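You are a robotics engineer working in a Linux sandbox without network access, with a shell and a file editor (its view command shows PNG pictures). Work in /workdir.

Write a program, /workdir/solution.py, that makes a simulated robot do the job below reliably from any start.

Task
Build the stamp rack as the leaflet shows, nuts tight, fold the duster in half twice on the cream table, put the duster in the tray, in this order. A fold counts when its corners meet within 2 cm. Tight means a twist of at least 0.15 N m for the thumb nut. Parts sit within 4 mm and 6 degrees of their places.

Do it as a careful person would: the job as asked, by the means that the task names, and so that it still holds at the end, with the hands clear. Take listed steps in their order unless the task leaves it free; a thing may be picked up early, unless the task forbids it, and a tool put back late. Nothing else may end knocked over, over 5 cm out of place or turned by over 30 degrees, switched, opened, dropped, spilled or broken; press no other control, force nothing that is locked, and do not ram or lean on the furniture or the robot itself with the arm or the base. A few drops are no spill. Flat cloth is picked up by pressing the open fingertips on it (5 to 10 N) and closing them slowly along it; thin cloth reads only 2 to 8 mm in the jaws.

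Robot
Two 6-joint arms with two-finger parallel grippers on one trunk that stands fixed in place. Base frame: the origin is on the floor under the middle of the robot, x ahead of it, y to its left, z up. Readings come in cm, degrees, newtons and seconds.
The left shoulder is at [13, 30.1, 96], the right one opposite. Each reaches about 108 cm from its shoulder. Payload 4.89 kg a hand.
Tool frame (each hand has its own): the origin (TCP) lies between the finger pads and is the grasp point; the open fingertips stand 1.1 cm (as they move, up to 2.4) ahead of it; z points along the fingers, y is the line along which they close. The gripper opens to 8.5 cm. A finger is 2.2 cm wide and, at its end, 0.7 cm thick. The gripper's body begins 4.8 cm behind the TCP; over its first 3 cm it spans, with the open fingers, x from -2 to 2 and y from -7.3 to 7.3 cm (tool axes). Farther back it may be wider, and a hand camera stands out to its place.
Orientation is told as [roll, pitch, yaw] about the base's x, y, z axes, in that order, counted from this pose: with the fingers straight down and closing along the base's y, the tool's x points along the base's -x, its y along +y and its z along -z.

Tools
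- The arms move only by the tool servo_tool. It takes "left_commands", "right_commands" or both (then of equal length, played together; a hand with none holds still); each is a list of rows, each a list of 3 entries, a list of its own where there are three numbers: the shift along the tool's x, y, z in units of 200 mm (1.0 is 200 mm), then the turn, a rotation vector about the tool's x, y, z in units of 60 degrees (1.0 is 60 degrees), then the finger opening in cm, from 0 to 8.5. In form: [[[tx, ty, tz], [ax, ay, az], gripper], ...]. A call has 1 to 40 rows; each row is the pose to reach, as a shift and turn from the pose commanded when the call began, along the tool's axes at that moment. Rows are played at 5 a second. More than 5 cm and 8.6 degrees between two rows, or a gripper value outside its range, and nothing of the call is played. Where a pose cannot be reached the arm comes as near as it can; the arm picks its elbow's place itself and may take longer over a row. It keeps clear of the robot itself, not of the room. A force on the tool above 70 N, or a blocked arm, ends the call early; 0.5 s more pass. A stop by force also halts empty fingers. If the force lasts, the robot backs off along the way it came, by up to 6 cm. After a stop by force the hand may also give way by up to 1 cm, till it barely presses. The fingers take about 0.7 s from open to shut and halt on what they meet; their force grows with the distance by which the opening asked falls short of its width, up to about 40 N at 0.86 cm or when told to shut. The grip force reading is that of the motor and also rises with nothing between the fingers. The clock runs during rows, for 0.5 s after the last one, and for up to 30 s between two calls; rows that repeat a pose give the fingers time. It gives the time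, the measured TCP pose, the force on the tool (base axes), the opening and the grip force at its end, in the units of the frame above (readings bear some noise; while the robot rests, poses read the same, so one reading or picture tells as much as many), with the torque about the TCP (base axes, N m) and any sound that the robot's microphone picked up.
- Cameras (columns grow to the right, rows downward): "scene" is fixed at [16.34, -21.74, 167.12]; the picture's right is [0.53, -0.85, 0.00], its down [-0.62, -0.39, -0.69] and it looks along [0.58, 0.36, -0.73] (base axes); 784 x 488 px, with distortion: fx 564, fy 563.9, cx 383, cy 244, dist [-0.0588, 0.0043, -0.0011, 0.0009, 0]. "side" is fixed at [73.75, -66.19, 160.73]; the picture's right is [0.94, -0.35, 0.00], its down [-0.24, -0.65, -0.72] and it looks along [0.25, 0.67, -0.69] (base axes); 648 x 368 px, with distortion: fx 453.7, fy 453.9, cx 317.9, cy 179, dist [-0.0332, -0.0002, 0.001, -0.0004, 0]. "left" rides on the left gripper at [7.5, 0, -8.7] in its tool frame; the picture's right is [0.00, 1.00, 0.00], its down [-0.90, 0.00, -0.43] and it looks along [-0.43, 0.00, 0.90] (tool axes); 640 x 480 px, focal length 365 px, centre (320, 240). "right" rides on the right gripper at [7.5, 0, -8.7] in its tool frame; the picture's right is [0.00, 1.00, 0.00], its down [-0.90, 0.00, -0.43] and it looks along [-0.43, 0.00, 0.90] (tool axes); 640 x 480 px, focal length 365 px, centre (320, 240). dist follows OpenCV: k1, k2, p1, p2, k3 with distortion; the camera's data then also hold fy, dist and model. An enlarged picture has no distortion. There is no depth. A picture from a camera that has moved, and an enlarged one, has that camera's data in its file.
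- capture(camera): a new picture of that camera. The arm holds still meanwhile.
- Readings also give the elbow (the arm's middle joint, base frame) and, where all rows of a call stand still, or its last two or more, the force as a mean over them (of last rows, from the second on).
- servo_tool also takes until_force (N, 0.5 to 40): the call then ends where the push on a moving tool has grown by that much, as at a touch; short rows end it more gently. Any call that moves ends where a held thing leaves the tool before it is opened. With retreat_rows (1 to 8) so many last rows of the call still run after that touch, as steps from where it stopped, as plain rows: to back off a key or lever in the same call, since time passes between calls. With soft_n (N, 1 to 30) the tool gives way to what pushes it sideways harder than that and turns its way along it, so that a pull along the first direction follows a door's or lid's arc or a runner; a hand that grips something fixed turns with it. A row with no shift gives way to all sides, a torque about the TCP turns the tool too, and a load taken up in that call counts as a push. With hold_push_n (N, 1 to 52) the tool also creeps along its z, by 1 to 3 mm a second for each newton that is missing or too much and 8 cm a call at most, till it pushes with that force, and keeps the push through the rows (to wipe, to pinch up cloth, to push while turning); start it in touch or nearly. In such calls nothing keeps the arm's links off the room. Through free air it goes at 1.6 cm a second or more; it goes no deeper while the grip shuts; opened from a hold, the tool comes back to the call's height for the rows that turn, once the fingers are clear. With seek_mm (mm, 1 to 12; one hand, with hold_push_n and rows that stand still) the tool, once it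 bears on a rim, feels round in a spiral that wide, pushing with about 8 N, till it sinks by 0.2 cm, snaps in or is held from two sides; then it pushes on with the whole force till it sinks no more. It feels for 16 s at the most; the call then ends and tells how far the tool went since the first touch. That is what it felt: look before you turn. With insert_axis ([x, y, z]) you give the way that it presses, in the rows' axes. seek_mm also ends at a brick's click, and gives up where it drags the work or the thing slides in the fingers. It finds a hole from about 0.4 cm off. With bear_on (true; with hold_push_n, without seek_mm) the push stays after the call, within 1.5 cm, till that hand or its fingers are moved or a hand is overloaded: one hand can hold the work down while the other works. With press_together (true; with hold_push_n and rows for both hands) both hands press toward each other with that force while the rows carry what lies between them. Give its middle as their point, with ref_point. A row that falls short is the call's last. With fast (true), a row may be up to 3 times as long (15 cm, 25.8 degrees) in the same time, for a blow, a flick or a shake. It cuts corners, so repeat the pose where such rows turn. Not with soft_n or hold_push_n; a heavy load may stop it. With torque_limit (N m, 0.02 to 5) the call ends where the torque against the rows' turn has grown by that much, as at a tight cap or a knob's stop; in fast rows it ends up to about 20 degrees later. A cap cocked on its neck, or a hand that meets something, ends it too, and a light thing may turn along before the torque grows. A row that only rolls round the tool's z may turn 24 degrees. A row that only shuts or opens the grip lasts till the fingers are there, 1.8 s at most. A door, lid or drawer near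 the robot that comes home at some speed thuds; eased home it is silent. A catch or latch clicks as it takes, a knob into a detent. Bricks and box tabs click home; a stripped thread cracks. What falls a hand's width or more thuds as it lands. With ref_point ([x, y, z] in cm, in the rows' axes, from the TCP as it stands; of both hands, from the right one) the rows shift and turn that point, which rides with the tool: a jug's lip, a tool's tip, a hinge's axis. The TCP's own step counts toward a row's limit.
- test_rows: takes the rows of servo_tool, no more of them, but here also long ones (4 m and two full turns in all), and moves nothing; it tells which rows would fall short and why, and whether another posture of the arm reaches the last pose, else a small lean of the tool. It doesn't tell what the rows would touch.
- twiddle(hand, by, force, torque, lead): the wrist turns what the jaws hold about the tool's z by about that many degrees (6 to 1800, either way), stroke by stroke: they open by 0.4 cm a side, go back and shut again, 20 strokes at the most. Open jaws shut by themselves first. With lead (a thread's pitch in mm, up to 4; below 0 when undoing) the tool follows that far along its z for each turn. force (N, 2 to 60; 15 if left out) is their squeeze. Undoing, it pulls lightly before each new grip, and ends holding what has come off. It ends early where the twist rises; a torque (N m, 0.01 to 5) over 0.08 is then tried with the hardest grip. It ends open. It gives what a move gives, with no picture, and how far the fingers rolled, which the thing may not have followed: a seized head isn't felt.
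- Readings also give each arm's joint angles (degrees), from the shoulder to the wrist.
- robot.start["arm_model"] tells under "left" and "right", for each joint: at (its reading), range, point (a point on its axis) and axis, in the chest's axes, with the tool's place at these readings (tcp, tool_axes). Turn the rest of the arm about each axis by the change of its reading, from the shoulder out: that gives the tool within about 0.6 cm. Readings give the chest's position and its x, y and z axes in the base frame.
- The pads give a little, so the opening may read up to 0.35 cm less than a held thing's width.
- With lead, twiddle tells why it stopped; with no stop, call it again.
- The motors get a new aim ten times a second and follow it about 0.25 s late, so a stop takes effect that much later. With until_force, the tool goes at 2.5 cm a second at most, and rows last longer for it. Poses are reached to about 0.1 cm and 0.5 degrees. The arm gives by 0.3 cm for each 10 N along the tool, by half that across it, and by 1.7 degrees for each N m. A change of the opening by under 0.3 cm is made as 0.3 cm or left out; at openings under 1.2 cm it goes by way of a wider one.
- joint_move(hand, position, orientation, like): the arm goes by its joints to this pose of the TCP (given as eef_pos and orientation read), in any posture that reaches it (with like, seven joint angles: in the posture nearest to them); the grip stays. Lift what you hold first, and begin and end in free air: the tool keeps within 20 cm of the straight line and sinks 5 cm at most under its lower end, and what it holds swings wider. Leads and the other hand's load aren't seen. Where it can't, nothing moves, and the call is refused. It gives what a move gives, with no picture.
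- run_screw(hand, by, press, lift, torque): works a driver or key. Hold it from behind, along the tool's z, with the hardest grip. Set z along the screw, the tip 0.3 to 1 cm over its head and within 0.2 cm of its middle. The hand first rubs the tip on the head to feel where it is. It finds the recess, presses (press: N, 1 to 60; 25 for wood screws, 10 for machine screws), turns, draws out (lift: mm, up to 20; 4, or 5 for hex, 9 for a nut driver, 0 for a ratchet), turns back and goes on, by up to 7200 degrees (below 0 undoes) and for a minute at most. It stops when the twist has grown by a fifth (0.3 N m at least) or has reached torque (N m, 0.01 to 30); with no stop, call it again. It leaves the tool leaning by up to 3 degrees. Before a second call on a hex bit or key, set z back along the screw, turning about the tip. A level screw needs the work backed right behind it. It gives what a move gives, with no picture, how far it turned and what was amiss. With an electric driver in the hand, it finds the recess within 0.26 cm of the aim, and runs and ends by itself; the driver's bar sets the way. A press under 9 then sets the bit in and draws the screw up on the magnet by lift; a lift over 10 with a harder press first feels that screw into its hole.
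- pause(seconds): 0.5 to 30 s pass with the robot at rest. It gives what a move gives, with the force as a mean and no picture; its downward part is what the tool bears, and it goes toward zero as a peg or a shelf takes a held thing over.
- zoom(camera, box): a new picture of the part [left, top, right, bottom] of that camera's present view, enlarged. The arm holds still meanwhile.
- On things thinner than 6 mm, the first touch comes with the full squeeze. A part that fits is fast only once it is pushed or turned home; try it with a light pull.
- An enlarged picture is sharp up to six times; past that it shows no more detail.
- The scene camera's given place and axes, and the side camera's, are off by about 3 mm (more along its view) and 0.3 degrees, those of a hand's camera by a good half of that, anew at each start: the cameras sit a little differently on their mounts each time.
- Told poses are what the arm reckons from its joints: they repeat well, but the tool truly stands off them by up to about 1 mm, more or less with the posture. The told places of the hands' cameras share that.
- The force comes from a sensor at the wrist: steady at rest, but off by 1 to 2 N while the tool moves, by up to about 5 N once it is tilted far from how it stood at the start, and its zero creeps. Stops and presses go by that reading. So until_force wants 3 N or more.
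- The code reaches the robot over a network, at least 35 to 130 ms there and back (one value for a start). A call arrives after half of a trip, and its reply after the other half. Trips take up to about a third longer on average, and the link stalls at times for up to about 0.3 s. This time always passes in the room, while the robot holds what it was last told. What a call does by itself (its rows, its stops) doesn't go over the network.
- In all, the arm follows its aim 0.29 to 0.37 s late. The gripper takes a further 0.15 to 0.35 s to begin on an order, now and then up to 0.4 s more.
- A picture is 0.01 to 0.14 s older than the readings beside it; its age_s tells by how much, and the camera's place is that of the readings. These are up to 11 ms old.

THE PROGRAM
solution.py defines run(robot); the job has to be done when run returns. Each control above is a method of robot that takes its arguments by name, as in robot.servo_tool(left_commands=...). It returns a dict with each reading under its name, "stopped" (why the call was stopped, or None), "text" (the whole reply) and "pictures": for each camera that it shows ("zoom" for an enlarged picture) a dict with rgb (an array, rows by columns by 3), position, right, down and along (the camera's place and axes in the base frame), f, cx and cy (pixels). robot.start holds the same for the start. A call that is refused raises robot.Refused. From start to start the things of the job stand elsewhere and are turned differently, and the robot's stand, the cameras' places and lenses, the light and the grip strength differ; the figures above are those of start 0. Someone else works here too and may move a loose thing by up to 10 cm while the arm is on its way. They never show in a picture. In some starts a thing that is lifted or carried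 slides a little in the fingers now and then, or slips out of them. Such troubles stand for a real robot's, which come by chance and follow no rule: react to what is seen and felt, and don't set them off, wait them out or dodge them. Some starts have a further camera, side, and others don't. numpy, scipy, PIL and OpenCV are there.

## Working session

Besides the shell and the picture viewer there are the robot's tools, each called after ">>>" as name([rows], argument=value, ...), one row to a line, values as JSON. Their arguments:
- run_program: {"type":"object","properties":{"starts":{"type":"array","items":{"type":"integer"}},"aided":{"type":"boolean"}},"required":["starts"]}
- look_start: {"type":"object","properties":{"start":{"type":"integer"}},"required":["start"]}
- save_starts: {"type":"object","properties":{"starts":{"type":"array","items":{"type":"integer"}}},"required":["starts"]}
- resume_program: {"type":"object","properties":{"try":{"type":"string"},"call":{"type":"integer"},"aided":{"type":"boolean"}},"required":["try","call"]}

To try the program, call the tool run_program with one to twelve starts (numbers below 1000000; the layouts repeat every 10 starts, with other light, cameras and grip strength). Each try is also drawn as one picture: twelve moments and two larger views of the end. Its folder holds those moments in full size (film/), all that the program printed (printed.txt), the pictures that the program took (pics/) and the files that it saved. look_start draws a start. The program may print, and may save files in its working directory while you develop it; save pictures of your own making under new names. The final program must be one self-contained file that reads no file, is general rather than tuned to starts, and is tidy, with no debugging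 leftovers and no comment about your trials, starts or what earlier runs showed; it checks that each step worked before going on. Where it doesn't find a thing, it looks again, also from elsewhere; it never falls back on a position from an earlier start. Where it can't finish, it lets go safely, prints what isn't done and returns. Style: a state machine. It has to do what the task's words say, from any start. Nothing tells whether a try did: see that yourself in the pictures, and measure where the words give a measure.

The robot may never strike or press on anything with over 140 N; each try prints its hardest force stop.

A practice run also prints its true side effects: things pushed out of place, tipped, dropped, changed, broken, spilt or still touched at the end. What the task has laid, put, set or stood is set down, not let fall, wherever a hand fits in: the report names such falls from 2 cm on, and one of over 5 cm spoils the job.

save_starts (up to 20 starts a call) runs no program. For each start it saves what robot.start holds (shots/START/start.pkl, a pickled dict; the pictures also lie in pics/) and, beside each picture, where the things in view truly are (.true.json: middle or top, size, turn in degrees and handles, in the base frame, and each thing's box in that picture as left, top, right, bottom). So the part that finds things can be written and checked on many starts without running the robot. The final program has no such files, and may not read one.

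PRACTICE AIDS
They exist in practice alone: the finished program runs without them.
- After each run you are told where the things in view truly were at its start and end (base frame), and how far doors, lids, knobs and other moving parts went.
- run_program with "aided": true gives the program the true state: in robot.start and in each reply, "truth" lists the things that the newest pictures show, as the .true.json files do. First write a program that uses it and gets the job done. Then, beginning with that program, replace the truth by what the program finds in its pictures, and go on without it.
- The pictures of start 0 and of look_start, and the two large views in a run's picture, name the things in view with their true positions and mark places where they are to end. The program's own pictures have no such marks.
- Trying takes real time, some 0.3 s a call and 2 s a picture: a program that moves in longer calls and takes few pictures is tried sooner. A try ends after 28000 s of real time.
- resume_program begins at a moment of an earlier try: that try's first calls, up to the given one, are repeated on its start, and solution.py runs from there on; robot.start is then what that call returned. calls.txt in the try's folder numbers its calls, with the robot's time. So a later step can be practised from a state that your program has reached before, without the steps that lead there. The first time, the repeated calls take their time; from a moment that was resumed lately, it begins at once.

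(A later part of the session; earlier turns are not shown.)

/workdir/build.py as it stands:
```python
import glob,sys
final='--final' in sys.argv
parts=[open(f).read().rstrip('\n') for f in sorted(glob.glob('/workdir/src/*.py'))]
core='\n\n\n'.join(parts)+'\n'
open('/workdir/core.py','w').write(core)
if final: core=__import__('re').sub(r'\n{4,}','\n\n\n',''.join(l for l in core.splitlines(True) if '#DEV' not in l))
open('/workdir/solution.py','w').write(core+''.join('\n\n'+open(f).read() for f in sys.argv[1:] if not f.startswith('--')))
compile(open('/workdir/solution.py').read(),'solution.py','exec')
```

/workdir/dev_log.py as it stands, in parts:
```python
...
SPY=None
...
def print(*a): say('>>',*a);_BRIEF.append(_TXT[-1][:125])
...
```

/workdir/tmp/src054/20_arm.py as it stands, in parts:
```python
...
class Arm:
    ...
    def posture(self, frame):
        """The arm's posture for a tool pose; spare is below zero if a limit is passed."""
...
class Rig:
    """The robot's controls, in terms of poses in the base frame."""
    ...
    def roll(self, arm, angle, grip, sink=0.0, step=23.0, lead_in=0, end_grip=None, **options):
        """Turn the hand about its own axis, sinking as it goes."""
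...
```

View /workdir/runs/054_start190/film.png

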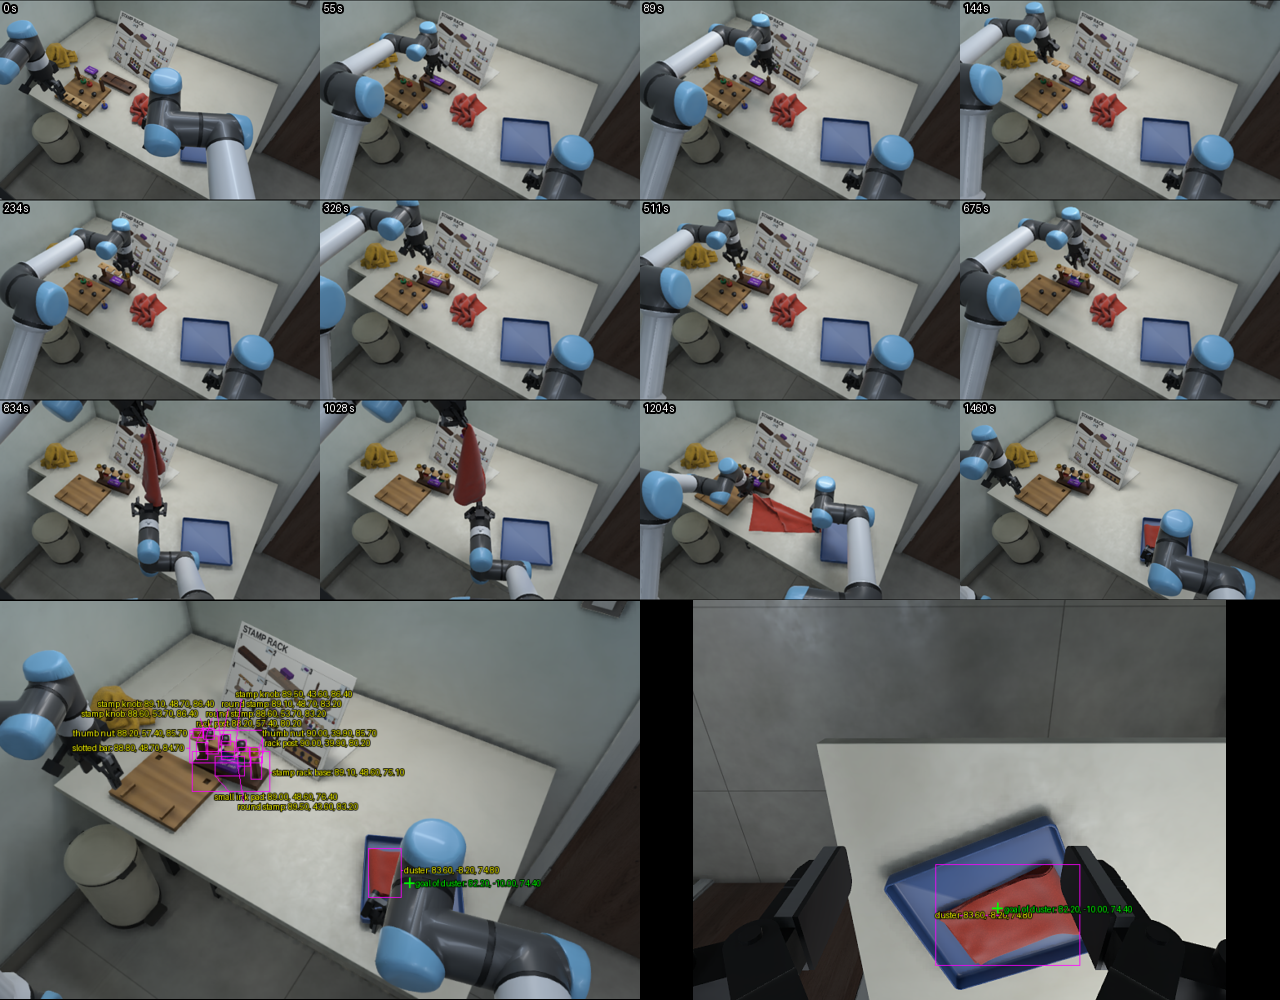

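```bash
cd /workdir; ls runs/054_start190; ls runs/054_start190/pics | grep png | head -120 | tr '\n' ' '; head -5 runs/054_start190/calls.txt | cut -c1-200; cat cs.py
```

```text
calls.txt
film
film.png
pics
printed.txt
solution.py
000_left.png 000_right.png 000_scene.png 000_side.png 002_right.png 003_zoom.png 004_zoom.png 008_left.png 009_zoom.png 010_zoom.png 012_left.png 015_left.png 017_left.png 019_left.png 022_left.png 025_zoom.png 030_zoom.png 033_zoom.png 034_zoom.png 046_zoom.png 048_zoom.png 055_zoom.png 058_zoom.png 059_zoom.png 072_zoom.png 075_zoom.png 080_zoom.png 084_zoom.png 085_zoom.png 099_zoom.png 102_zoom.png 106_left.png 110_left.png 112_zoom.png 115_zoom.png 117_left.png 125_zoom.png 128_zoom.png 130_zoom.png 132_zoom.png 137_zoom.png 140_zoom.png 141_zoom.png 171_zoom.png 173_left.png 176_left.png 179_left.png 181_left.png 183_left.png 185_left.png 188_left.png 190_left.png 193_left.png 195_left.png 197_left.png 199_left.png 202_left.png 204_left.png 207_left.png 209_left.png 211_left.png 213_left.png 216_left.png 218_left.png 221_left.png 223_left.png 225_left.png 227_left.png 229_left.png 232_left.png 235_left.png 237_left.png 239_left.png 241_left.png 243_left.png 245_left.png 249_left.png 251_left.png 253_left.png 255_left.png 257_left.png 259_left.png 263_left.png 265_left.png 267_left.png 269_left.png 271_left.png 273_left.png 276_left.png 278_left.png 280_left.png 282_left.png 283_zoom.png 286_left.png 289_left.png 291_left.png 293_left.png 295_left.png 297_left.png 299_left.png 301_left.png 304_left.png 306_left.png 307_zoom.png 310_left.png 312_left.png 314_left.png 316_left.png 318_left.png 320_left.png 323_left.png 325_left.png 327_left.png 329_left.png 330_zoom.png 332_zoom.png 334_zoom.png 336_zoom.png 341_zoom.png 344_zoom.png 1 3.1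 s servo_tool
2 3.3 s capture
3 3.4 s zoom
4 3.6 s zoom
5 5.8 s servo_tool
# python3 cs.py [-cols] 013_50:1,2 013_51:all  -> top-down sheet of logged cloth entries
import sys;sys.path.insert(0,'/workdir')
from dev import *
a=sys.argv[1:];cols=6
if a[0].startswith('-'): cols=int(a[0][1:]);a=a[1:]
S=min(1560//cols,520);ims=[]
def tile(e,name,raw=False):
    t=e['truth']
    if e['label']=='snap':
        im=cv2.imdecode(np.frombuffer(e['jpg'],np.uint8),1);c=e['cam'];m=min(im.shape[:2]);off=(im.shape[1]-m)//2;k=S/m;im=cv2.resize(im[:m,off:off+m],(S,S),interpolation=cv2.INTER_AREA)
        for j,q in enumerate(t['own_corners'] if t else []):
            P=np.array([c['right'],c['down'],c['along']])@(np.array(q)-c['position']);cv2.circle(im,tuple(((P[:2]/P[2]*c['f']+(c['cx']-off,c['cy']))*k).astype(int).tolist()),2,[(0,255,0),(0,255,255),(255,255,255),(0,0,0)][j],-1)
    elif e['label']=='scene':
        im=cv2.imdecode(np.frombuffer(e['jpg'],np.uint8),1);c=e['cam']
        P=np.array([c['right'],c['down'],c['along']])@((np.array(t['centre']) if t else np.array([75,20,80]))-c['position']);u=P[:2]/P[2]*c['f']+(c['cx'],c['cy']);k=S/(52*c['f']/P[2])
        im=cv2.warpAffine(im,np.array([[k,0,S/2-k*u[0]],[0,k,S/2-k*u[1]]]),(S,S),flags=cv2.INTER_CUBIC)
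    else:
        v=unpack(e['views'][0]);o=e['outline']
        if o is None or raw or v.eye[2]<100:
            k=S/640;im=cv2.copyMakeBorder(cv2.resize(v.rgb[::-1,::-1,::-1],None,fx=k,fy=k,interpolation=cv2.INTER_AREA),0,S,0,0,0)[:S,:S].copy();px=lambda q:tuple((((639,479)-v.project(q))*k).astype(int).tolist())
        else:
            c=(o.min(0)+o.max(0))/2;w=max(np.ptp(o,axis=0).max()+5,24);k=S/w
            g=np.stack(np.meshgrid(*[w/2-np.arange(S)/k]*2,indexing='ij'),-1);P=np.concatenate([g+c[:2],np.full((S,S,1),c[2])],-1)
            im=np.ascontiguousarray(pick_pixels(v.rgb,v.project(P))[...,::-1])
            def px(q): q=v.onto(v.project(q),c[2]);return int((w/2-q[1]+c[1])*k),int((w/2-q[0]+c[0])*k)
        for p,i,an,sh in e['tips']:
            if an<125: cv2.line(im,px(p),px(p-1.5*i),(255,0,0),1)
        if o is not None:
            for q in o[::4]: cv2.circle(im,px(q),0,(255,255,0),-1)
        for j,q in enumerate(t['own_corners'] if t else []): cv2.circle(im,px(q),2,[(0,255,0),(0,255,255),(255,255,255),(0,0,0)][j],-1)
    cv2.putText(im,name,(2,11),0,.4,(0,0,255));return im
for x in a:
    r,ns=x.split(':');L=load(r.replace('_','_start'))
    if ns=='all': ns=[i for i,e in enumerate(L) if e['label'] in('scene','snap') or e['label']=='cloth' and e['outline'] is not None and e['views'][0]['eye'][2]>100]
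    elif ns=='every': ns=range(len(L))
    elif ns=='top': ns=[i for i,e in enumerate(L) if e['label']=='cloth' and e['outline'] is not None and e['views'][0]['eye'][2]>100]
    else: ns=list(map(int,ns.split(',')))
    ims+=[tile(L[n],f"{r.split('_')[1]}#{n}") for n in ns]
cv2.imwrite('/workdir/tmp/a.png',vs([hs(ims[i:i+cols]) for i in range(0,len(ims),cols)]))
```

```bash
cd /workdir; cat dev.py; cat runs/054_start190/pics/173_left.json; python3 - <<'E'
import cv2,numpy as np
ims=[cv2.imread(f'/workdir/runs/054_start190/pics/{n}.png') for n in ('171_zoom','173_left','176_left','280_left','282_left','283_zoom')]
ims=[cv2.resize(i,(520,390))[::-1,::-1] for i in ims]
cv2.imwrite('/workdir/tmp/a.png',np.vstack([np.hstack(ims[:3]),np.hstack(ims[3:])]))
E
```

```text
import sys;sys.path.insert(0,'/workdir')
from core import *
import pickle,time,glob
from vis import hs,vs
np.set_printoptions(suppress=True,precision=2,linewidth=170)
def draw(view,items,others=(),sc=1,crop=None,flip=True,gain=1):
    im=np.clip(view.rgb[...,::-1]*float(gain),0,255).astype(np.uint8);x0=y0=0
    if crop is not None:
        P,size,out=crop;c=view.project(P);h=size*view.scale(np.array(P))/2;sc=out/(2*h);x0,y0=c-h
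    else: out=None
    M=np.array([[sc,0,-x0*sc],[0,sc,-y0*sc]],float);im=cv2.warpAffine(im,M,(out,out) if out else (int(640*sc),int(480*sc)),flags=cv2.INTER_CUBIC)
    for shape,fr in items:
        e=visible_edges(shape,fr,view,[o for o in others if o.pose is not fr],True)
        for p,o in zip(e.pixels,e.outline): cv2.circle(im,tuple(((p-(x0,y0))*sc).round().astype(int).tolist()),0 if sc<=1 else 1,(0,255,0) if o else(0,255,255),-1)
    return np.ascontiguousarray(im[::-1,::-1]) if flip else im
CAMAX=np.array([[0,1,0],[-0.903,0,-0.43],[-0.43,0,0.903]]);CAMAX=unit(CAMAX)
def tool_of(c):
    R=np.array([c['right'],c['down'],c['along']]).T@CAMAX;u,_,vt=np.linalg.svd(R);R=u@vt
    return pose(c['position']-R@CAMERA,R)
def W(c,sh=np.zeros(3),op=8.53,white=None): return View(c,tool_of(c),op,sh,white)
def unpack(d):
    v=View.__new__(View);v.__dict__.update({k:x for k,x in d.items() if k!='jpg'});v.rgb=cv2.imdecode(np.frombuffer(d['jpg'],np.uint8),1);v.maps={};return v
def load(run):
    return pickle.load(open(glob.glob(f'/workdir/runs/{run}/log.pkl')[0],'rb'))
def bench_at(e):
    b=Bench();b.heaps=e['heaps']
    for p,f,k in zip(b.parts,e['poses'],e['fitted']): p.pose=None if f is None else f.copy();p.fitted=k
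    return b,[unpack(v) for v in e['views']],(None if e['part'] is None else b.parts[e['part']])
ST0=pickle.load(open('/workdir/shots/0/start.pkl','rb'));LEFT=Arm('left',ST0);RIGHT=Arm('right',ST0)
def sheet(items,cols=4,sc=.6,out='/workdir/tmp/a.png'):
    ims=[]
    for run,ns in items:
        L=load(run)
        for n in ns:
            b,views,part=bench_at(L[n])
            for v in views:
                im=draw(v,[(p.shape,p.pose) for p in ([part] if part else b.known())],b.known(),sc=1.01)
                im=cv2.resize(im,None,fx=sc,fy=sc,interpolation=cv2.INTER_AREA);cv2.putText(im,f"{run[-3:]} #{n} {L[n]['label']}",(2,12),0,.45,(0,0,255));ims.append(im)
    cv2.imwrite(out,vs([hs(ims[i:i+cols]) for i in range(0,len(ims),cols)]))
{"position": [75.04, 51.68, 105.7], "right": [0.0047, 1.0, 0.0025], "down": [0.9028, -0.0053, 0.4299], "along": [0.4299, 0.0002, -0.9028], "f": 365.0, "cx": 320.0, "cy": 240.0, "age_s": 0.115}
```

View /workdir/tmp/a.png

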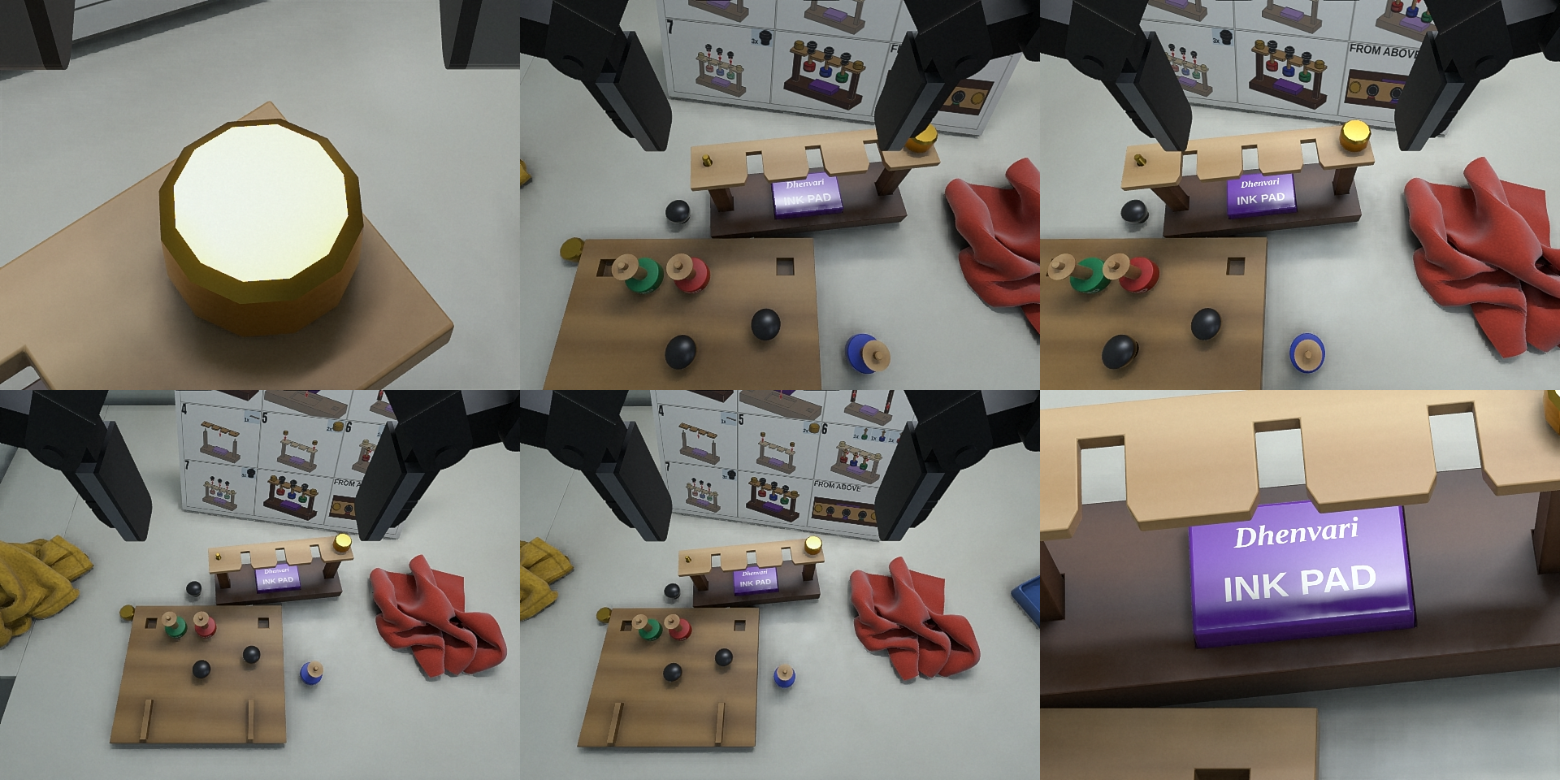

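```bash
cd /workdir; sed -n 138,173p runs/054_start190/calls.txt | tr '\n' ';'; ls runs/054_start190/film; cat > dev_t.py <<'E'
def main(robot):
    st=robot.start
    for k in ('left_eef_pos','left_orientation','left_wrist_force','left_torque','left_opening'): print(k,st[k])
    _bi.print(st['text'][:900])
    robot.capture(camera='scene')
    for t in SPY.truth:
        if t['name'] in('stamp rack base','slotted bar'): _bi.print(t['name'],t['centre'],t['yaw'])
E
python3 build.py dev_log.py dev_c.py dev_t.py
```

```text
138 257.2 s servo_tool;139 258.9 s servo_tool;140 259.0 s zoom;141 260.9 s servo_tool;142 261.0 s capture;143 262.5 s servo_tool;144 262.6 s capture;145 265.1 s servo_tool;146 267.6 s servo_tool;147 267.7 s capture;148 269.6 s servo_tool;149 269.7 s capture;150 271.9 s servo_tool;151 272.1 s capture;152 273.9 s servo_tool;153 274.2 s capture;154 276.7 s servo_tool;155 276.9 s capture;156 278.3 s servo_tool;157 278.5 s capture;158 280.8 s servo_tool;159 283.7 s servo_tool;160 283.8 s capture;161 285.7 s servo_tool;162 285.8 s capture;163 288.1 s servo_tool;164 288.2 s capture;165 290.1 s servo_tool;166 290.3 s capture;167 293.0 s servo_tool;168 293.1 s capture;169 294.6 s servo_tool;170 294.7 s capture;171 297.1 s servo_tool;172 299.6 s servo_tool;173 299.7 s capture;00_0s.png
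01_55s.png
02_89s.png
03_144s.png
04_234s.png
05_326s.png
06_511s.png
07_675s.png
08_834s.png
09_1028s.png
10_1204s.png
11_1460s.png
```

```bash
cd /workdir; sed -n 104,141p runs/054_start190/calls.txt | tr '\n' ';'; python3 - <<'E'
import cv2,numpy as np
ims=[cv2.imread(f'/workdir/runs/054_start190/film/{n}.png') for n in ('03_144s','04_234s','05_326s')]
print(ims[0].shape)
ims=[cv2.resize(i[90:290,180:400],None,fx=2.3,fy=2.3,interpolation=cv2.INTER_CUBIC) for i in ims]
cv2.imwrite('/workdir/tmp/a.png',np.hstack(ims))
E
```

```text
104 161.3 s zoom;105 163.1 s servo_tool;106 163.3 s zoom;107 165.5 s servo_tool;108 165.7 s zoom;109 167.2 s servo_tool;110 169.0 s servo_tool;111 170.7 s servo_tool;112 170.9 s zoom;113 172.2 s servo_tool;114 178.3 s servo_tool;115 178.5 s zoom;116 178.7 s zoom;117 180.6 s servo_tool;118 182.6 s servo_tool;119 183.6 s servo_tool;120 184.9 s servo_tool;121 187.1 s servo_tool;122 189.6 s servo_tool;123 194.9 s servo_tool;124 198.6 s servo_tool;125 203.7 s servo_tool;126 207.4 s servo_tool;127 212.6 s servo_tool;128 216.3 s servo_tool;129 221.3 s servo_tool;130 224.9 s servo_tool;131 230.2 s servo_tool;132 233.8 s servo_tool;133 238.9 s servo_tool;134 243.0 s servo_tool;135 248.4 s servo_tool;136 251.1 s servo_tool;137 255.6 s servo_tool;138 257.2 s servo_tool;139 258.9 s servo_tool;140 259.0 s zoom;141 260.9 s servo_tool;(400, 640, 3)
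```

View /workdir/tmp/a.png

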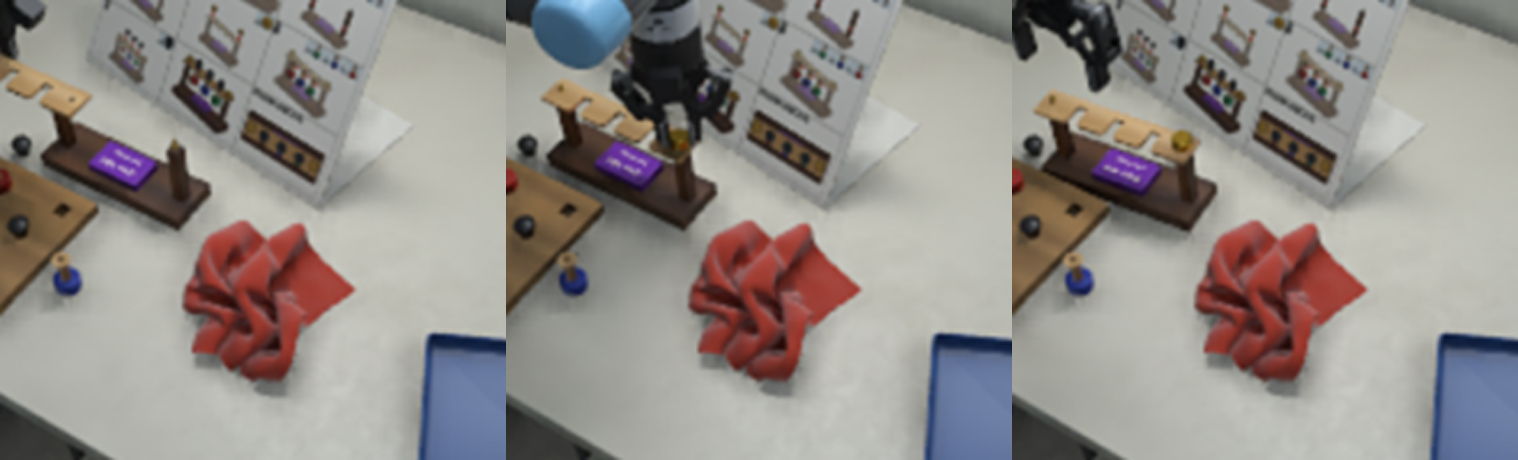

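>>> resume_program(try="054_start190", call=135, aided=true)

```text
start 190: the program ran to its end; ended at 249 s after 1 calls; force stops 0; side effects: sr nut1 is still touched; picture: runs/055_start190/film.png
truly, at the start (base frame, cm): stamp rack base middle [90.7, 48.0, 75.1], turned -90.0 degrees; small ink pad middle [90.5, 68.0, 74.8], turned -90.0 degrees; rack post middle [81.5, 69.0, 80.0], turned -90.0 degrees; rack post middle [81.5, 51.0, 80.0], turned -90.0 degrees; slotted bar middle [67.5, 60.0, 76.9], turned -90.0 degrees; round stamp middle [80.5, 60.0, 78.5], turned -90.0 degrees; round stamp middle [73.7, 43.9, 76.9], turned -76.0 degrees; round stamp middle [80.5, 64.6, 78.5], turned -90.0 degrees; thumb nut middle [83.6, 73.4, 74.7], turned -115.0 degrees; thumb nut middle [62.2, 51.2, 74.7], turned -169.0 degrees; stamp knob middle [87.6, 62.7, 75.1], turned -34.0 degrees; stamp knob middle [74.0, 60.0, 76.7], turned 90.0 degrees; stamp knob middle [76.1, 52.8, 76.7], turned -120.0 degrees; duster middle [82.4, 24.0, 75.9], its own corners [[76.5, 17.2, 74.1], [73.1, 26.1, 75.0], [86.7, 27.1, 74.1], [90.4, 15.4, 74.1]], 32% lying open; cream table top [98.5, 29.0, 74.0], turned -90.0 degrees; duster tray top [82.2, -10.0, 74.4], turned -65.0 degrees
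truly, at the end (base frame, cm): stamp rack base middle [90.4, 48.4, 75.1], turned -90.0 degrees; small ink pad middle [90.4, 48.4, 76.4], turned -90.0 degrees; rack post middle [90.4, 57.2, 80.2], turned -90.0 degrees; rack post middle [90.4, 39.6, 80.2], turned -92.0 degrees; slotted bar middle [90.2, 48.4, 84.7], turned -90.0 degrees; round stamp middle [80.5, 60.0, 78.5], turned -90.0 degrees; round stamp middle [73.7, 43.9, 76.9], turned -76.0 degrees; round stamp middle [80.5, 64.6, 78.5], turned -90.0 degrees; thumb nut middle [83.6, 73.4, 74.7], turned -115.0 degrees; thumb nut middle [90.4, 39.6, 85.7], turned -13.0 degrees; stamp knob middle [87.6, 62.7, 75.1], turned -34.0 degrees; stamp knob middle [74.0, 60.0, 76.7], turned 90.0 degrees; stamp knob middle [76.1, 52.8, 76.7], turned -120.0 degrees; duster middle [82.4, 24.0, 75.9], its own corners [[76.5, 17.2, 74.1], [73.1, 26.1, 75.0], [86.7, 27.1, 74.1], [90.4, 15.4, 74.1]], 32% lying open; cream table top [98.5, 29.0, 74.0], turned -90.0 degrees; duster tray top [82.2, -10.0, 74.4], turned -65.0 degrees
clock: 248.4
left_eef_pos: [90.42, 39.59, 87.73]
left_orientation: [0.0, 0.0, 162.5]
left_wrist_force: [-0.6, -0.4, 0.4]
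left_torque: [0.04, -0.07, 0.03]
left_opening: 2.49
left_grip_force: 32.7
left_joint angles: [-7.5, 55.5, 0.0, 46.4, 101.9, 90.0, 155.0]
left_elbow: [40.79, 45.89, 119.99]
right_eef_pos: [52.01, -24.99, 102.0]
right_orientation: [0.0, -0.1, 0.0]
right_wrist_force: [0.2, -1.4, -0.8]
right_torque: [0.17, 0.03, -0.01]
right_opening: 8.51
right_grip_force: 0.0
right_joint angles: [4.4, -0.1, 0.0, 108.4, 108.4, 90.0, 4.4]
right_elbow: [5.9, -41.31, 138.51]
left joints allow a turn about the tool's z of: [330.0, -20.0]
chest position: [0.01, 0.01, 96.0]
chest axes: [[1.0, 0.0, 0.0], [0.0, 1.0, 0.0], [0.0, 0.0, 1.0]]
stamp rack base [90.4, 48.4, 75.1] -90.0
slotted bar [90.2, 48.4, 84.7] -90.0
[0 248s] >> left_eef_pos [90.42, 39.59, 87.73]
[0 248s] >> left_orientation [0.0, 0.0, 162.5]
[0 248s] >> left_wrist_force [-0.6, -0.4, 0.4]
[0 248s] >> left_torque [0.04, -0.07, 0.03]
[0 248s] >> left_opening 2.49
[1 248s] >> END real 1 pics 1
```

>>> resume_program(try="054_start190", call=136, aided=true)

```text
start 190: the program ran to its end; ended at 251 s after 1 calls; force stops 0; side effects: sr nut1 is still touched; picture: runs/056_start190/film.png
truly, at the start (base frame, cm): stamp rack base middle [90.7, 48.0, 75.1], turned -90.0 degrees; small ink pad middle [90.5, 68.0, 74.8], turned -90.0 degrees; rack post middle [81.5, 69.0, 80.0], turned -90.0 degrees; rack post middle [81.5, 51.0, 80.0], turned -90.0 degrees; slotted bar middle [67.5, 60.0, 76.9], turned -90.0 degrees; round stamp middle [80.5, 60.0, 78.5], turned -90.0 degrees; round stamp middle [73.7, 43.9, 76.9], turned -76.0 degrees; round stamp middle [80.5, 64.6, 78.5], turned -90.0 degrees; thumb nut middle [83.6, 73.4, 74.7], turned -115.0 degrees; thumb nut middle [62.2, 51.2, 74.7],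 turned -169.0 degrees; stamp knob middle [87.6, 62.7, 75.1], turned -34.0 degrees; stamp knob middle [74.0, 60.0, 76.7], turned 90.0 degrees; stamp knob middle [76.1, 52.8, 76.7], turned -120.0 degrees; duster middle [82.4, 24.0, 75.9], its own corners [[76.5, 17.2, 74.1], [73.1, 26.1, 75.0], [86.7, 27.1, 74.1], [90.4, 15.4, 74.1]], 32% lying open; cream table top [98.5, 29.0, 74.0], turned -90.0 degrees; duster tray top [82.2, -10.0, 74.4], turned -65.0 degrees
truly, at the end (base frame, cm): stamp rack base middle [89.1, 48.6, 75.1], turned -84.0 degrees; small ink pad middle [89.0, 48.6, 76.5], turned -84.0 degrees; rack post middle [87.8, 57.3, 80.2], turned -84.0 degrees; rack post middle [90.1, 39.8, 80.2], turned -83.0 degrees; slotted bar middle [88.5, 48.4, 84.9], turned -81.0 degrees; round stamp middle [80.5, 60.0, 78.5], turned -90.0 degrees; round stamp middle [73.7, 43.9, 76.9], turned -76.0 degrees; round stamp middle [80.5, 64.6, 78.5], turned -90.0 degrees; thumb nut middle [83.6, 73.4, 74.7], turned -115.0 degrees; thumb nut middle [90.2, 39.7, 85.7], turned 173.0 degrees; stamp knob middle [87.6, 62.7, 75.1], turned -34.0 degrees; stamp knob middle [74.0, 60.0, 76.7], turned 90.0 degrees; stamp knob middle [76.1, 52.8, 76.7], turned -120.0 degrees; duster middle [82.4, 24.0, 75.9], its own corners [[76.5, 17.2, 74.1], [73.1, 26.1, 75.0], [86.7, 27.1, 74.1], [90.4, 15.4, 74.1]], 32% lying open; cream table top [98.5, 29.0, 74.0], turned -90.0 degrees; duster tray top [82.2, -10.0, 74.4], turned -65.0 degrees
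clock: 251.1
left_eef_pos: [90.41, 39.68, 87.71]
left_orientation: [-0.2, -0.1, -21.5]
left_wrist_force: [0.6, 1.3, -0.6]
left_torque: [0.25, -0.17, -0.26]
left_opening: 2.43
left_grip_force: 32.6
left_joint angles: [-7.6, 55.5, 0.0, 46.6, 102.0, 89.8, -29.2]
left_elbow: [40.79, 45.89, 120.09]
right_eef_pos: [52.02, -24.98, 102.0]
right_orientation: [0.0, -0.1, 0.0]
right_wrist_force: [0.2, -1.6, -0.6]
right_torque: [0.19, 0.01, -0.01]
right_opening: 8.51
right_grip_force: 0.0
right_joint angles: [4.4, -0.1, 0.0, 108.4, 108.4, 90.0, 4.4]
right_elbow: [5.9, -41.31, 138.51]
left joints allow a turn about the tool's z of: [140.0, -200.0]
chest position: [0.01, 0.01, 96.0]
chest axes: [[1.0, 0.0, 0.0], [0.0, 1.0, 0.0], [0.0, 0.0, 1.0]]
stopped in row 11 (left hand): the torque grew by the amount asked; the commanded pose is now the measured one
stamp rack base [89.1, 48.6, 75.1] -84.0
slotted bar [88.5, 48.4, 84.9] -81.0
[0 251s] >> left_eef_pos [90.41, 39.68, 87.71]
[0 251s] >> left_orientation [-0.2, -0.1, -21.5]
[0 251s] >> left_wrist_force [0.6, 1.3, -0.6]
[0 251s] >> left_torque [0.25, -0.17, -0.26]
[0 251s] >> left_opening 2.43
[1 251s] >> END real 1 pics 1
```

```bash
cd /workdir; grep -h -B1 " tight " runs/04[0-9]_*/log.txt | grep -v '^--' | cut -c1-150 | head -40; grep -h " tight " runs/0[2-4]*/log.txt | awk '{print $5}' | sort -n | tr '\n' ' '
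```

```text
[138 231s] stroke nut 2190 [90.5  39.26 87.7 ] [ 0.8 -0.1  0.2] -0.25 True
[139 237s] tight nut 2190 [90.42 39.25 87.29] [0.  0.4 0.8] 0.04 stopped in row 19 (left hand): the torque grew by the amount asked; th
[180 335s] stroke nut 2171 [90.27 56.81 87.71] [ 0.4 -0.5  0.4] -0.16 True
[181 342s] tight nut 2171 [90.37 56.83 87.28] [0.5 0.  2.5] -0.18 stopped in row 23 (left hand): the torque grew by the amount asked; th
[170 293s] stroke nut 2177 [93.82 35.83 87.68] [ 2.5 -0.7  0.6] -0.23 True
[171 299s] tight nut 2177 [93.72 35.85 87.42] [ 0.1 -0.8  0.7] 0.16 stopped in row 17 (left hand): the torque grew by the amount asked; th
[212 394s] stroke nut 2142 [93.61 53.36 87.67] [ 1.2 -0.4  0.6] -0.09 True
[213 404s] tight nut 2142 [93.65 53.37 87.39] [ 0.9 -0.4  0.8] -0.07 stopped in row 35 (left hand): the torque grew by the amount asked; th
[138 239s] stroke nut 2185 [94.74 32.99 87.7 ] [ 0.8  2.2 -0.1] -0.25 True
[139 244s] tight nut 2185 [94.69 32.99 87.39] [-1.   1.   1.3] 0.14 stopped in row 17 (left hand): the torque grew by the amount asked; th
[199 372s] stroke nut 2112 [94.54 50.52 87.74] [0.5 0.9 0.3] -0.08 True
[200 381s] tight nut 2112 [94.62 50.53 87.46] [ 0.7  1.3 11.3] 0.17 None
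[201 382s] stroke nut 2137 [94.59 50.53 87.39] [-0.4  0.9  1.1] -0.05 True
[202 385s] tight nut 2137 [94.58 50.54 87.38] [-0.5  0.3  2.5] -0.08 stopped in row 8 (left hand): the torque grew by the amount asked; the
[206 354s] stroke nut 2166 [94.05 33.36 87.68] [0.5 0.3 0.3] -0.11 True
[207 362s] tight nut 2166 [94.06 33.37 87.6 ] [-0.3  0.6  0.9] 0.03 stopped in row 24 (left hand): the torque grew by the amount asked; th
[248 459s] stroke nut 2163 [93.88 50.98 87.67] [-1.   0.6  0.4] -0.17 True
[249 464s] tight nut 2163 [93.98 50.98 87.66] [0.  0.6 1.4] -0.25 stopped in row 15 (left hand): the torque grew by the amount asked; th
[176 307s] stroke nut 2180 [91.36 30.8  87.75] [ 0.1 -0.5  0.1] -0.10 True
[177 318s] tight nut 2180 [91.32 30.75 87.4 ] [-0.3 -0.2  1.6] 0.07 stopped in row 33 (left hand): the torque grew by the amount asked; th
[218 418s] stroke nut 2173 [90.79 48.39 87.68] [ 0.   0.2 -0.3] -0.10 True
[219 427s] tight nut 2173 [90.86 48.35 87.4 ] [-0.9  0.2  1.3] -0.20 stopped in row 31 (left hand): the torque grew by the amount asked; th
[180 295s] stroke nut 2168 [94.02 31.82 87.76] [ 0.5 -0.3  0.3] -0.08 True
[181 303s] tight nut 2168 [94.02 31.82 87.4 ] [0.4 0.9 0.9] -0.01 stopped in row 29 (left hand): the torque grew by the amount asked; th
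[226 406s] stroke nut 2184 [89.98 48.89 87.66] [0.3 0.6 0.2] -0.26 True
[227 411s] tight nut 2184 [90.02 48.9  87.42] [0.6 0.8 1.8] -0.10 stopped in row 14 (left hand): the torque grew by the amount asked; th
[138 231s] stroke nut 2175 [90.34 43.39 87.7 ] [ 0.3 -0.2  0.3] -0.12 True
[139 238s] tight nut 2175 [90.33 43.36 87.55] [-0.7  1.1  0.1] 0.02 stopped in row 20 (left hand): the torque grew by the amount asked; th
[237 423s] stroke nut 2178 [91.17 60.97 87.71] [-0.9  0.3  0.1] -0.07 True
[238 430s] tight nut 2178 [91.17 60.95 87.59] [-0.7  0.3  1.8] 0.00 stopped in row 21 (left hand): the torque grew by the amount asked; th
[153 272s] stroke nut 2165 [91.42 44.97 87.71] [ 1.1  0.3 -0.1] -0.05 True
[154 280s] tight nut 2165 [91.46 44.99 87.64] [0.2 0.2 2.4] 0.09 stopped in row 26 (left hand): the torque grew by the amount asked; th
[210 408s] stroke nut 2175 [91.26 62.6  87.65] [-0.1  0.1  0. ] -0.08 True
[211 416s] tight nut 2175 [91.25 62.59 87.6 ] [0.2 0.2 2.2] -0.22 stopped in row 19 (left hand): the torque grew by the amount asked; th
[186 314s] stroke nut 2181 [89.16 34.65 87.77] [ 1.   0.9 -0.5] -0.21 True
[187 321s] tight nut 2181 [89.18 34.61 87.53] [0.5 0.8 0.8] 0.09 stopped in row 21 (left hand): the torque grew by the amount asked; th
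[232 420s] stroke nut 2185 [91.96 52.13 87.69] [ 0.7  0.2 -0.3] -0.18 True
[233 426s] tight nut 2185 [91.97 52.09 87.58] [0.  0.7 1.7] -0.11 stopped in row 15 (left hand): the torque grew by the amount asked; th
[143 247s] stroke nut 2177 [90.35 39.42 87.66] [0.7 0.4 0.3] -0.12 True
[144 253s] tight nut 2177 [90.3  39.47 87.59] [-0.4  0.6  0.4] 0.14 stopped in row 19 (left hand): the torque grew by the amount asked; th
2112 2137 2142 2142 2159 2159 2160 2162 2163 2165 2166 2166 2167 2167 2168 2168 2171 2173 2173 2174 2175 2175 2175 2175 2176 2176 2176 2176 2177 2177 2178 2178 2178 2178 2178 2178 2179 2179 2179 2180 2180 2180 2180 2180 2181 2181 2181 2181 2181 2182 2182 2183 2183 2184 2184 2184 2185 2185 2185 2188 2188 2190 2191 
```

```bash
cd /workdir; grep " tight " runs/04[0-9]_*/log.txt | grep -E "\] 0\.1[0-9] " | cut -c1-120; cat > dev_t.py <<'E'
def main(robot):
    rig=Rig(robot);a=rig.left;a.grip=0.
    out=[f'{a.torque[2]:.2f}']
    rig.roll(a,0.01,0,lead_in=6,hold_push_n=12,bear_on=True);out.append(f'{a.torque[2]:.2f}/{a.force[2]:.0f}')
    r0=a.posture(a.pose).roll
    for k in range(22):
        rig.roll(a,-2,0,step=1,hold_push_n=12,bear_on=True);out.append(f'{a.posture(a.pose).roll-r0:.0f}:{a.torque[2]:.2f}')
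    _bi.print(' '.join(out))
E
python3 build.py dev_log.py dev_c.py dev_t.py
```

```text
runs/040_start121/log.txt:[171 299s] tight nut 2177 [93.72 35.85 87.42] [ 0.1 -0.8  0.7] 0.16 stopped in row 17 (left ha
runs/040_start122/log.txt:[139 244s] tight nut 2185 [94.69 32.99 87.39] [-1.   1.   1.3] 0.14 stopped in row 17 (left ha
runs/040_start122/log.txt:[200 381s] tight nut 2112 [94.62 50.53 87.46] [ 0.7  1.3 11.3] 0.17 None
runs/043_start150/log.txt:[144 253s] tight nut 2177 [90.3  39.47 87.59] [-0.4  0.6  0.4] 0.14 stopped in row 19 (left ha
runs/043_start151/log.txt:[170 313s] tight nut 2176 [93.92 35.93 87.57] [0.5 0.7 1.3] 0.14 stopped in row 13 (left hand)
runs/043_start152/log.txt:[136 250s] tight nut 2175 [94.66 33.07 87.57] [0.3 0.7 0.7] 0.15 stopped in row 17 (left hand)
runs/043_start154/log.txt:[248 410s] tight nut 2174 [93.89 33.9  87.38] [-0.4  0.4  1.1] 0.10 stopped in row 20 (left ha
runs/043_start155/log.txt:[184 314s] tight nut 2168 [91.27 30.61 87.4 ] [0.2 0.6 0.9] 0.17 stopped in row 18 (left hand)
runs/043_start156/log.txt:[139 247s] tight nut 2180 [93.99 32.07 87.54] [-1.4  0.8  0.2] 0.12 stopped in row 24 (left ha
runs/043_start157/log.txt:[157 273s] tight nut 2182 [90.17 43.39 87.62] [0.2 0.2 0.2] 0.13 stopped in row 12 (left hand)
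runs/043_start158/log.txt:[167 295s] tight nut 2175 [91.18 44.45 87.61] [1.  0.4 0.4] 0.11 stopped in row 17 (left hand)
runs/047_start161/log.txt:[195 337s] tight nut 2182 [93.9  36.11 87.57] [-0.7  0.8  1.2] 0.15 stopped in row 13 (left ha
runs/047_start162/log.txt:[147 252s] tight nut 2184 [94.68 33.02 87.62] [-0.6  0.7  1.2] 0.13 stopped in row 12 (left ha
runs/047_start163/log.txt:[182 310s] tight nut 2188 [93.71 30.69 87.4 ] [-0.8 -0.1  0.4] 0.15 stopped in row 14 (left ha
runs/047_start165/log.txt:[186 321s] tight nut 2180 [91.22 30.79 87.62] [0.1 1.  0.8] 0.15 stopped in row 22 (left hand)
runs/047_start168/log.txt:[172 286s] tight nut 2179 [91.59 37.98 87.59] [-1.6 -0.2  0.8] 0.13 stopped in row 12 (left ha
runs/047_start169/log.txt:[193 320s] tight nut 2180 [90.78 34.13 87.37] [-0.7  0.6  1. ] 0.13 stopped in row 21 (left ha
runs/047_start170/log.txt:[148 266s] tight nut 2191 [90.29 39.44 87.43] [-0.6  0.8  0.6] 0.12 stopped in row 15 (left ha
```

>>> resume_program(try="054_start190", call=137, aided=true)

```text
start 190: the program ran to its end; ended at 286 s after 23 calls; force stops 0; side effects: sr nut1 is still touched; sr comb is still touched; picture: runs/057_start190/film.png
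truly, at the start (base frame, cm): stamp rack base middle [90.7, 48.0, 75.1], turned -90.0 degrees; small ink pad middle [90.5, 68.0, 74.8], turned -90.0 degrees; rack post middle [81.5, 69.0, 80.0], turned -90.0 degrees; rack post middle [81.5, 51.0, 80.0], turned -90.0 degrees; slotted bar middle [67.5, 60.0, 76.9], turned -90.0 degrees; round stamp middle [80.5, 60.0, 78.5], turned -90.0 degrees; round stamp middle [73.7, 43.9, 76.9], turned -76.0 degrees; round stamp middle [80.5, 64.6, 78.5], turned -90.0 degrees; thumb nut middle [83.6, 73.4, 74.7], turned -115.0 degrees; thumb nut middle [62.2, 51.2, 74.7], turned -169.0 degrees; stamp knob middle [87.6, 62.7, 75.1], turned -34.0 degrees; stamp knob middle [74.0, 60.0, 76.7], turned 90.0 degrees; stamp knob middle [76.1, 52.8, 76.7], turned -120.0 degrees; duster middle [82.4, 24.0, 75.9], its own corners [[76.5, 17.2, 74.1], [73.1, 26.1, 75.0], [86.7, 27.1, 74.1], [90.4, 15.4, 74.1]], 32% lying open; cream table top [98.5, 29.0, 74.0], turned -90.0 degrees; duster tray top [82.2, -10.0, 74.4], turned -65.0 degrees
truly, at the end (base frame, cm): stamp rack base middle [89.1, 48.6, 75.1], turned -84.0 degrees; small ink pad middle [89.0, 48.6, 76.4], turned -84.0 degrees; rack post middle [87.6, 57.2, 80.3], turned -84.0 degrees; rack post middle [89.9, 39.8, 80.2], turned -83.0 degrees; slotted bar middle [88.2, 48.4, 84.8], turned -81.0 degrees; round stamp middle [80.5, 60.0, 78.5], turned -90.0 degrees; round stamp middle [73.7, 43.9, 76.9], turned -76.0 degrees; round stamp middle [80.5, 64.6, 78.5], turned -90.0 degrees; thumb nut middle [83.6, 73.4, 74.7], turned -115.0 degrees; thumb nut middle [89.9, 39.7, 85.7], turned 174.0 degrees; stamp knob middle [87.6, 62.7, 75.1], turned -34.0 degrees; stamp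 knob middle [74.0, 60.0, 76.7], turned 90.0 degrees; stamp knob middle [76.1, 52.8, 76.7], turned -120.0 degrees; duster middle [82.4, 24.0, 75.9], its own corners [[76.5, 17.2, 74.1], [73.1, 26.1, 75.0], [86.7, 27.1, 74.1], [90.4, 15.4, 74.1]], 32% lying open; cream table top [98.5, 29.0, 74.0], turned -90.0 degrees; duster tray top [82.2, -10.0, 74.4], turned -65.0 degrees
0.13 0.12/12 2:0.00 4:-0.08 6:-0.16 7:-0.21 9:-0.28 11:-0.32 13:-0.38 15:-0.32 17:-0.34 19:-0.35 21:-0.33 24:-0.27 25:-0.25 28:-0.25 29:-0.21 32:-0.20 34:-0.18 35:-0.26 37:-0.37 39:-0.41 41:-0.45 43:-0.59
[23 286s] >> END real 51 pics 0
```

>>> resume_program(try="040_start126", call=227, aided=true)

```text
start 126: the program ran to its end; ended at 438 s after 23 calls; force stops 0; side effects: sr nut0 is still touched; sr comb is still touched; picture: runs/058_start126/film.png
truly, at the start (base frame, cm): stamp rack base middle [92.4, 40.3, 75.1], turned -77.0 degrees; small ink pad middle [91.9, 64.5, 74.8], turned -65.0 degrees; rack post middle [81.5, 64.0, 80.0], turned -90.0 degrees; rack post middle [81.5, 46.0, 80.0], turned -90.0 degrees; slotted bar middle [67.5, 55.0, 76.9], turned -90.0 degrees; round stamp middle [80.5, 55.0, 78.5], turned -90.0 degrees; round stamp middle [69.5, 72.3, 76.9], turned 36.0 degrees; round stamp middle [80.5, 59.6, 78.5], turned -90.0 degrees; thumb nut middle [75.0, 64.5, 76.3], turned 90.0 degrees; thumb nut middle [77.7, 35.4, 74.7], turned -25.0 degrees; stamp knob middle [76.5, 72.7, 75.1], turned 9.0 degrees; stamp knob middle [74.0, 55.0, 76.7], turned 90.0 degrees; stamp knob middle [90.6, 69.9, 75.2], turned -154.0 degrees; duster middle [83.9, 16.7, 75.8], its own corners [[79.1, 6.0, 74.1], [74.8, 15.0, 74.7], [89.9, 22.7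, 74.1], [93.0, 15.7, 74.1]], 31% lying open; cream table top [98.5, 24.0, 74.0], turned -90.0 degrees; duster tray top [78.1, -15.1, 74.4], turned -103.0 degrees
truly, at the end (base frame, cm): stamp rack base middle [92.1, 40.4, 75.1], turned -77.0 degrees; small ink pad middle [92.0, 40.4, 76.4], turned -77.0 degrees; rack post middle [90.1, 48.9, 80.2], turned -79.0 degrees; rack post middle [94.0, 31.8, 80.2], turned -79.0 degrees; slotted bar middle [92.0, 40.4, 84.7], turned -77.0 degrees; round stamp middle [80.5, 55.0, 78.5], turned -90.0 degrees; round stamp middle [69.5, 72.3, 76.9], turned 36.0 degrees; round stamp middle [80.5, 59.6, 78.5], turned -90.0 degrees; thumb nut middle [90.2, 49.0, 85.7], turned 73.0 degrees; thumb nut middle [94.1, 31.9, 85.7], turned -25.0 degrees; stamp knob middle [76.5, 72.7, 75.1], turned 9.0 degrees; stamp knob middle [74.0, 55.0, 76.7], turned 90.0 degrees; stamp knob middle [90.6, 69.9, 75.2], turned -154.0 degrees; duster middle [83.9, 16.7, 75.8], its own corners [[79.1, 6.0, 74.1], [74.8, 15.0, 74.7], [89.9, 22.7, 74.1], [93.0, 15.7, 74.1]], 31% lying open; cream table top [98.5, 24.0, 74.0], turned -90.0 degrees; duster tray top [78.1, -15.1, 74.4], turned -103.0 degrees
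-0.10 -0.08/13 2:-0.13 4:-0.16 6:-0.25 7:-0.34 9:-0.43 11:-0.48 13:-0.43 15:-0.46 17:-0.52 19:-0.48 21:-0.41 23:-0.42 25:-0.42 28:-0.25 30:-0.18 32:-0.13 34:-0.09 36:-0.18 38:-0.24 40:-0.38 42:-0.36 44:-0.29
[23 438s] >> END real 109 pics 0
```

>>> resume_program(try="040_start121", call=213, aided=true)

```text
start 121: the program ran to its end; ended at 430 s after 23 calls; force stops 0; side effects: sr nut1 is still touched; sr comb is still touched; picture: runs/059_start121/film.png
truly, at the start (base frame, cm): stamp rack base middle [95.4, 47.2, 75.1], turned -90.0 degrees; small ink pad middle [97.6, 65.9, 74.8], turned -70.0 degrees; rack post middle [86.5, 64.0, 80.0], turned -90.0 degrees; rack post middle [86.5, 46.0, 80.0], turned -90.0 degrees; slotted bar middle [72.5, 55.0, 76.9], turned -90.0 degrees; round stamp middle [85.5, 55.0, 78.5], turned -90.0 degrees; round stamp middle [78.8, 63.8, 78.5], turned 44.0 degrees; round stamp middle [85.5, 59.6, 78.5], turned -90.0 degrees; thumb nut middle [74.1, 39.8, 74.7], turned 69.0 degrees; thumb nut middle [85.4, 39.1, 74.7], turned -44.0 degrees; stamp knob middle [97.0, 71.2, 75.1], turned 21.0 degrees; stamp knob middle [79.0, 55.0, 76.7], turned 90.0 degrees; stamp knob middle [65.2, 52.0, 75.1], turned -142.0 degrees; duster middle [83.2, 11.2, 75.8], its own corners [[77.2, 2.0, 74.1], [75.5, 13.2, 75.9], [88.6, 15.6, 74.1], [93.4, 7.1, 74.4]], 29% lying open; cream table top [103.5, 24.0, 74.0], turned -90.0 degrees; duster tray top [81.7, -15.4, 74.4], turned -84.0 degrees
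truly, at the end (base frame, cm): stamp rack base middle [93.8, 44.7, 75.1], turned -90.0 degrees; small ink pad middle [93.7, 44.7, 76.4], turned 91.0 degrees; rack post middle [93.7, 53.4, 80.2], turned -91.0 degrees; rack post middle [93.9, 35.9, 80.3], turned -92.0 degrees; slotted bar middle [93.6, 44.7, 84.7], turned -89.0 degrees; round stamp middle [85.5, 55.0, 78.5], turned -90.0 degrees; round stamp middle [78.8, 63.8, 78.5], turned 44.0 degrees; round stamp middle [85.5, 59.6, 78.5], turned -90.0 degrees; thumb nut middle [93.9, 35.9, 85.8], turned -24.0 degrees; thumb nut middle [93.8, 53.4, 85.7], turned -15.0 degrees; stamp knob middle [97.0, 71.2, 75.1], turned 21.0 degrees; stamp knob middle [79.0, 55.0, 76.7], turned 90.0 degrees; stamp knob middle [65.2, 52.0, 75.1], turned -142.0 degrees; duster middle [83.2, 11.2, 75.8], its own corners [[77.2, 2.0, 74.1], [75.5, 13.2, 75.9], [88.6, 15.6, 74.1], [93.4, 7.1, 74.4]], 29% lying open; cream table top [103.5, 24.0, 74.0], turned -90.0 degrees; duster tray top [81.7, -15.4, 74.4], turned -84.0 degrees
-0.07 -0.02/12 2:-0.08 4:-0.12 5:-0.23 7:-0.35 9:-0.43 11:-0.40 13:-0.37 15:-0.36 17:-0.43 19:-0.38 21:-0.30 23:-0.27 25:-0.25 27:-0.25 29:-0.20 31:-0.20 34:-0.18 35:-0.21 38:-0.19 39:-0.16 42:-0.15 43:-0.17
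[23 430s] >> END real 145 pics 0
```

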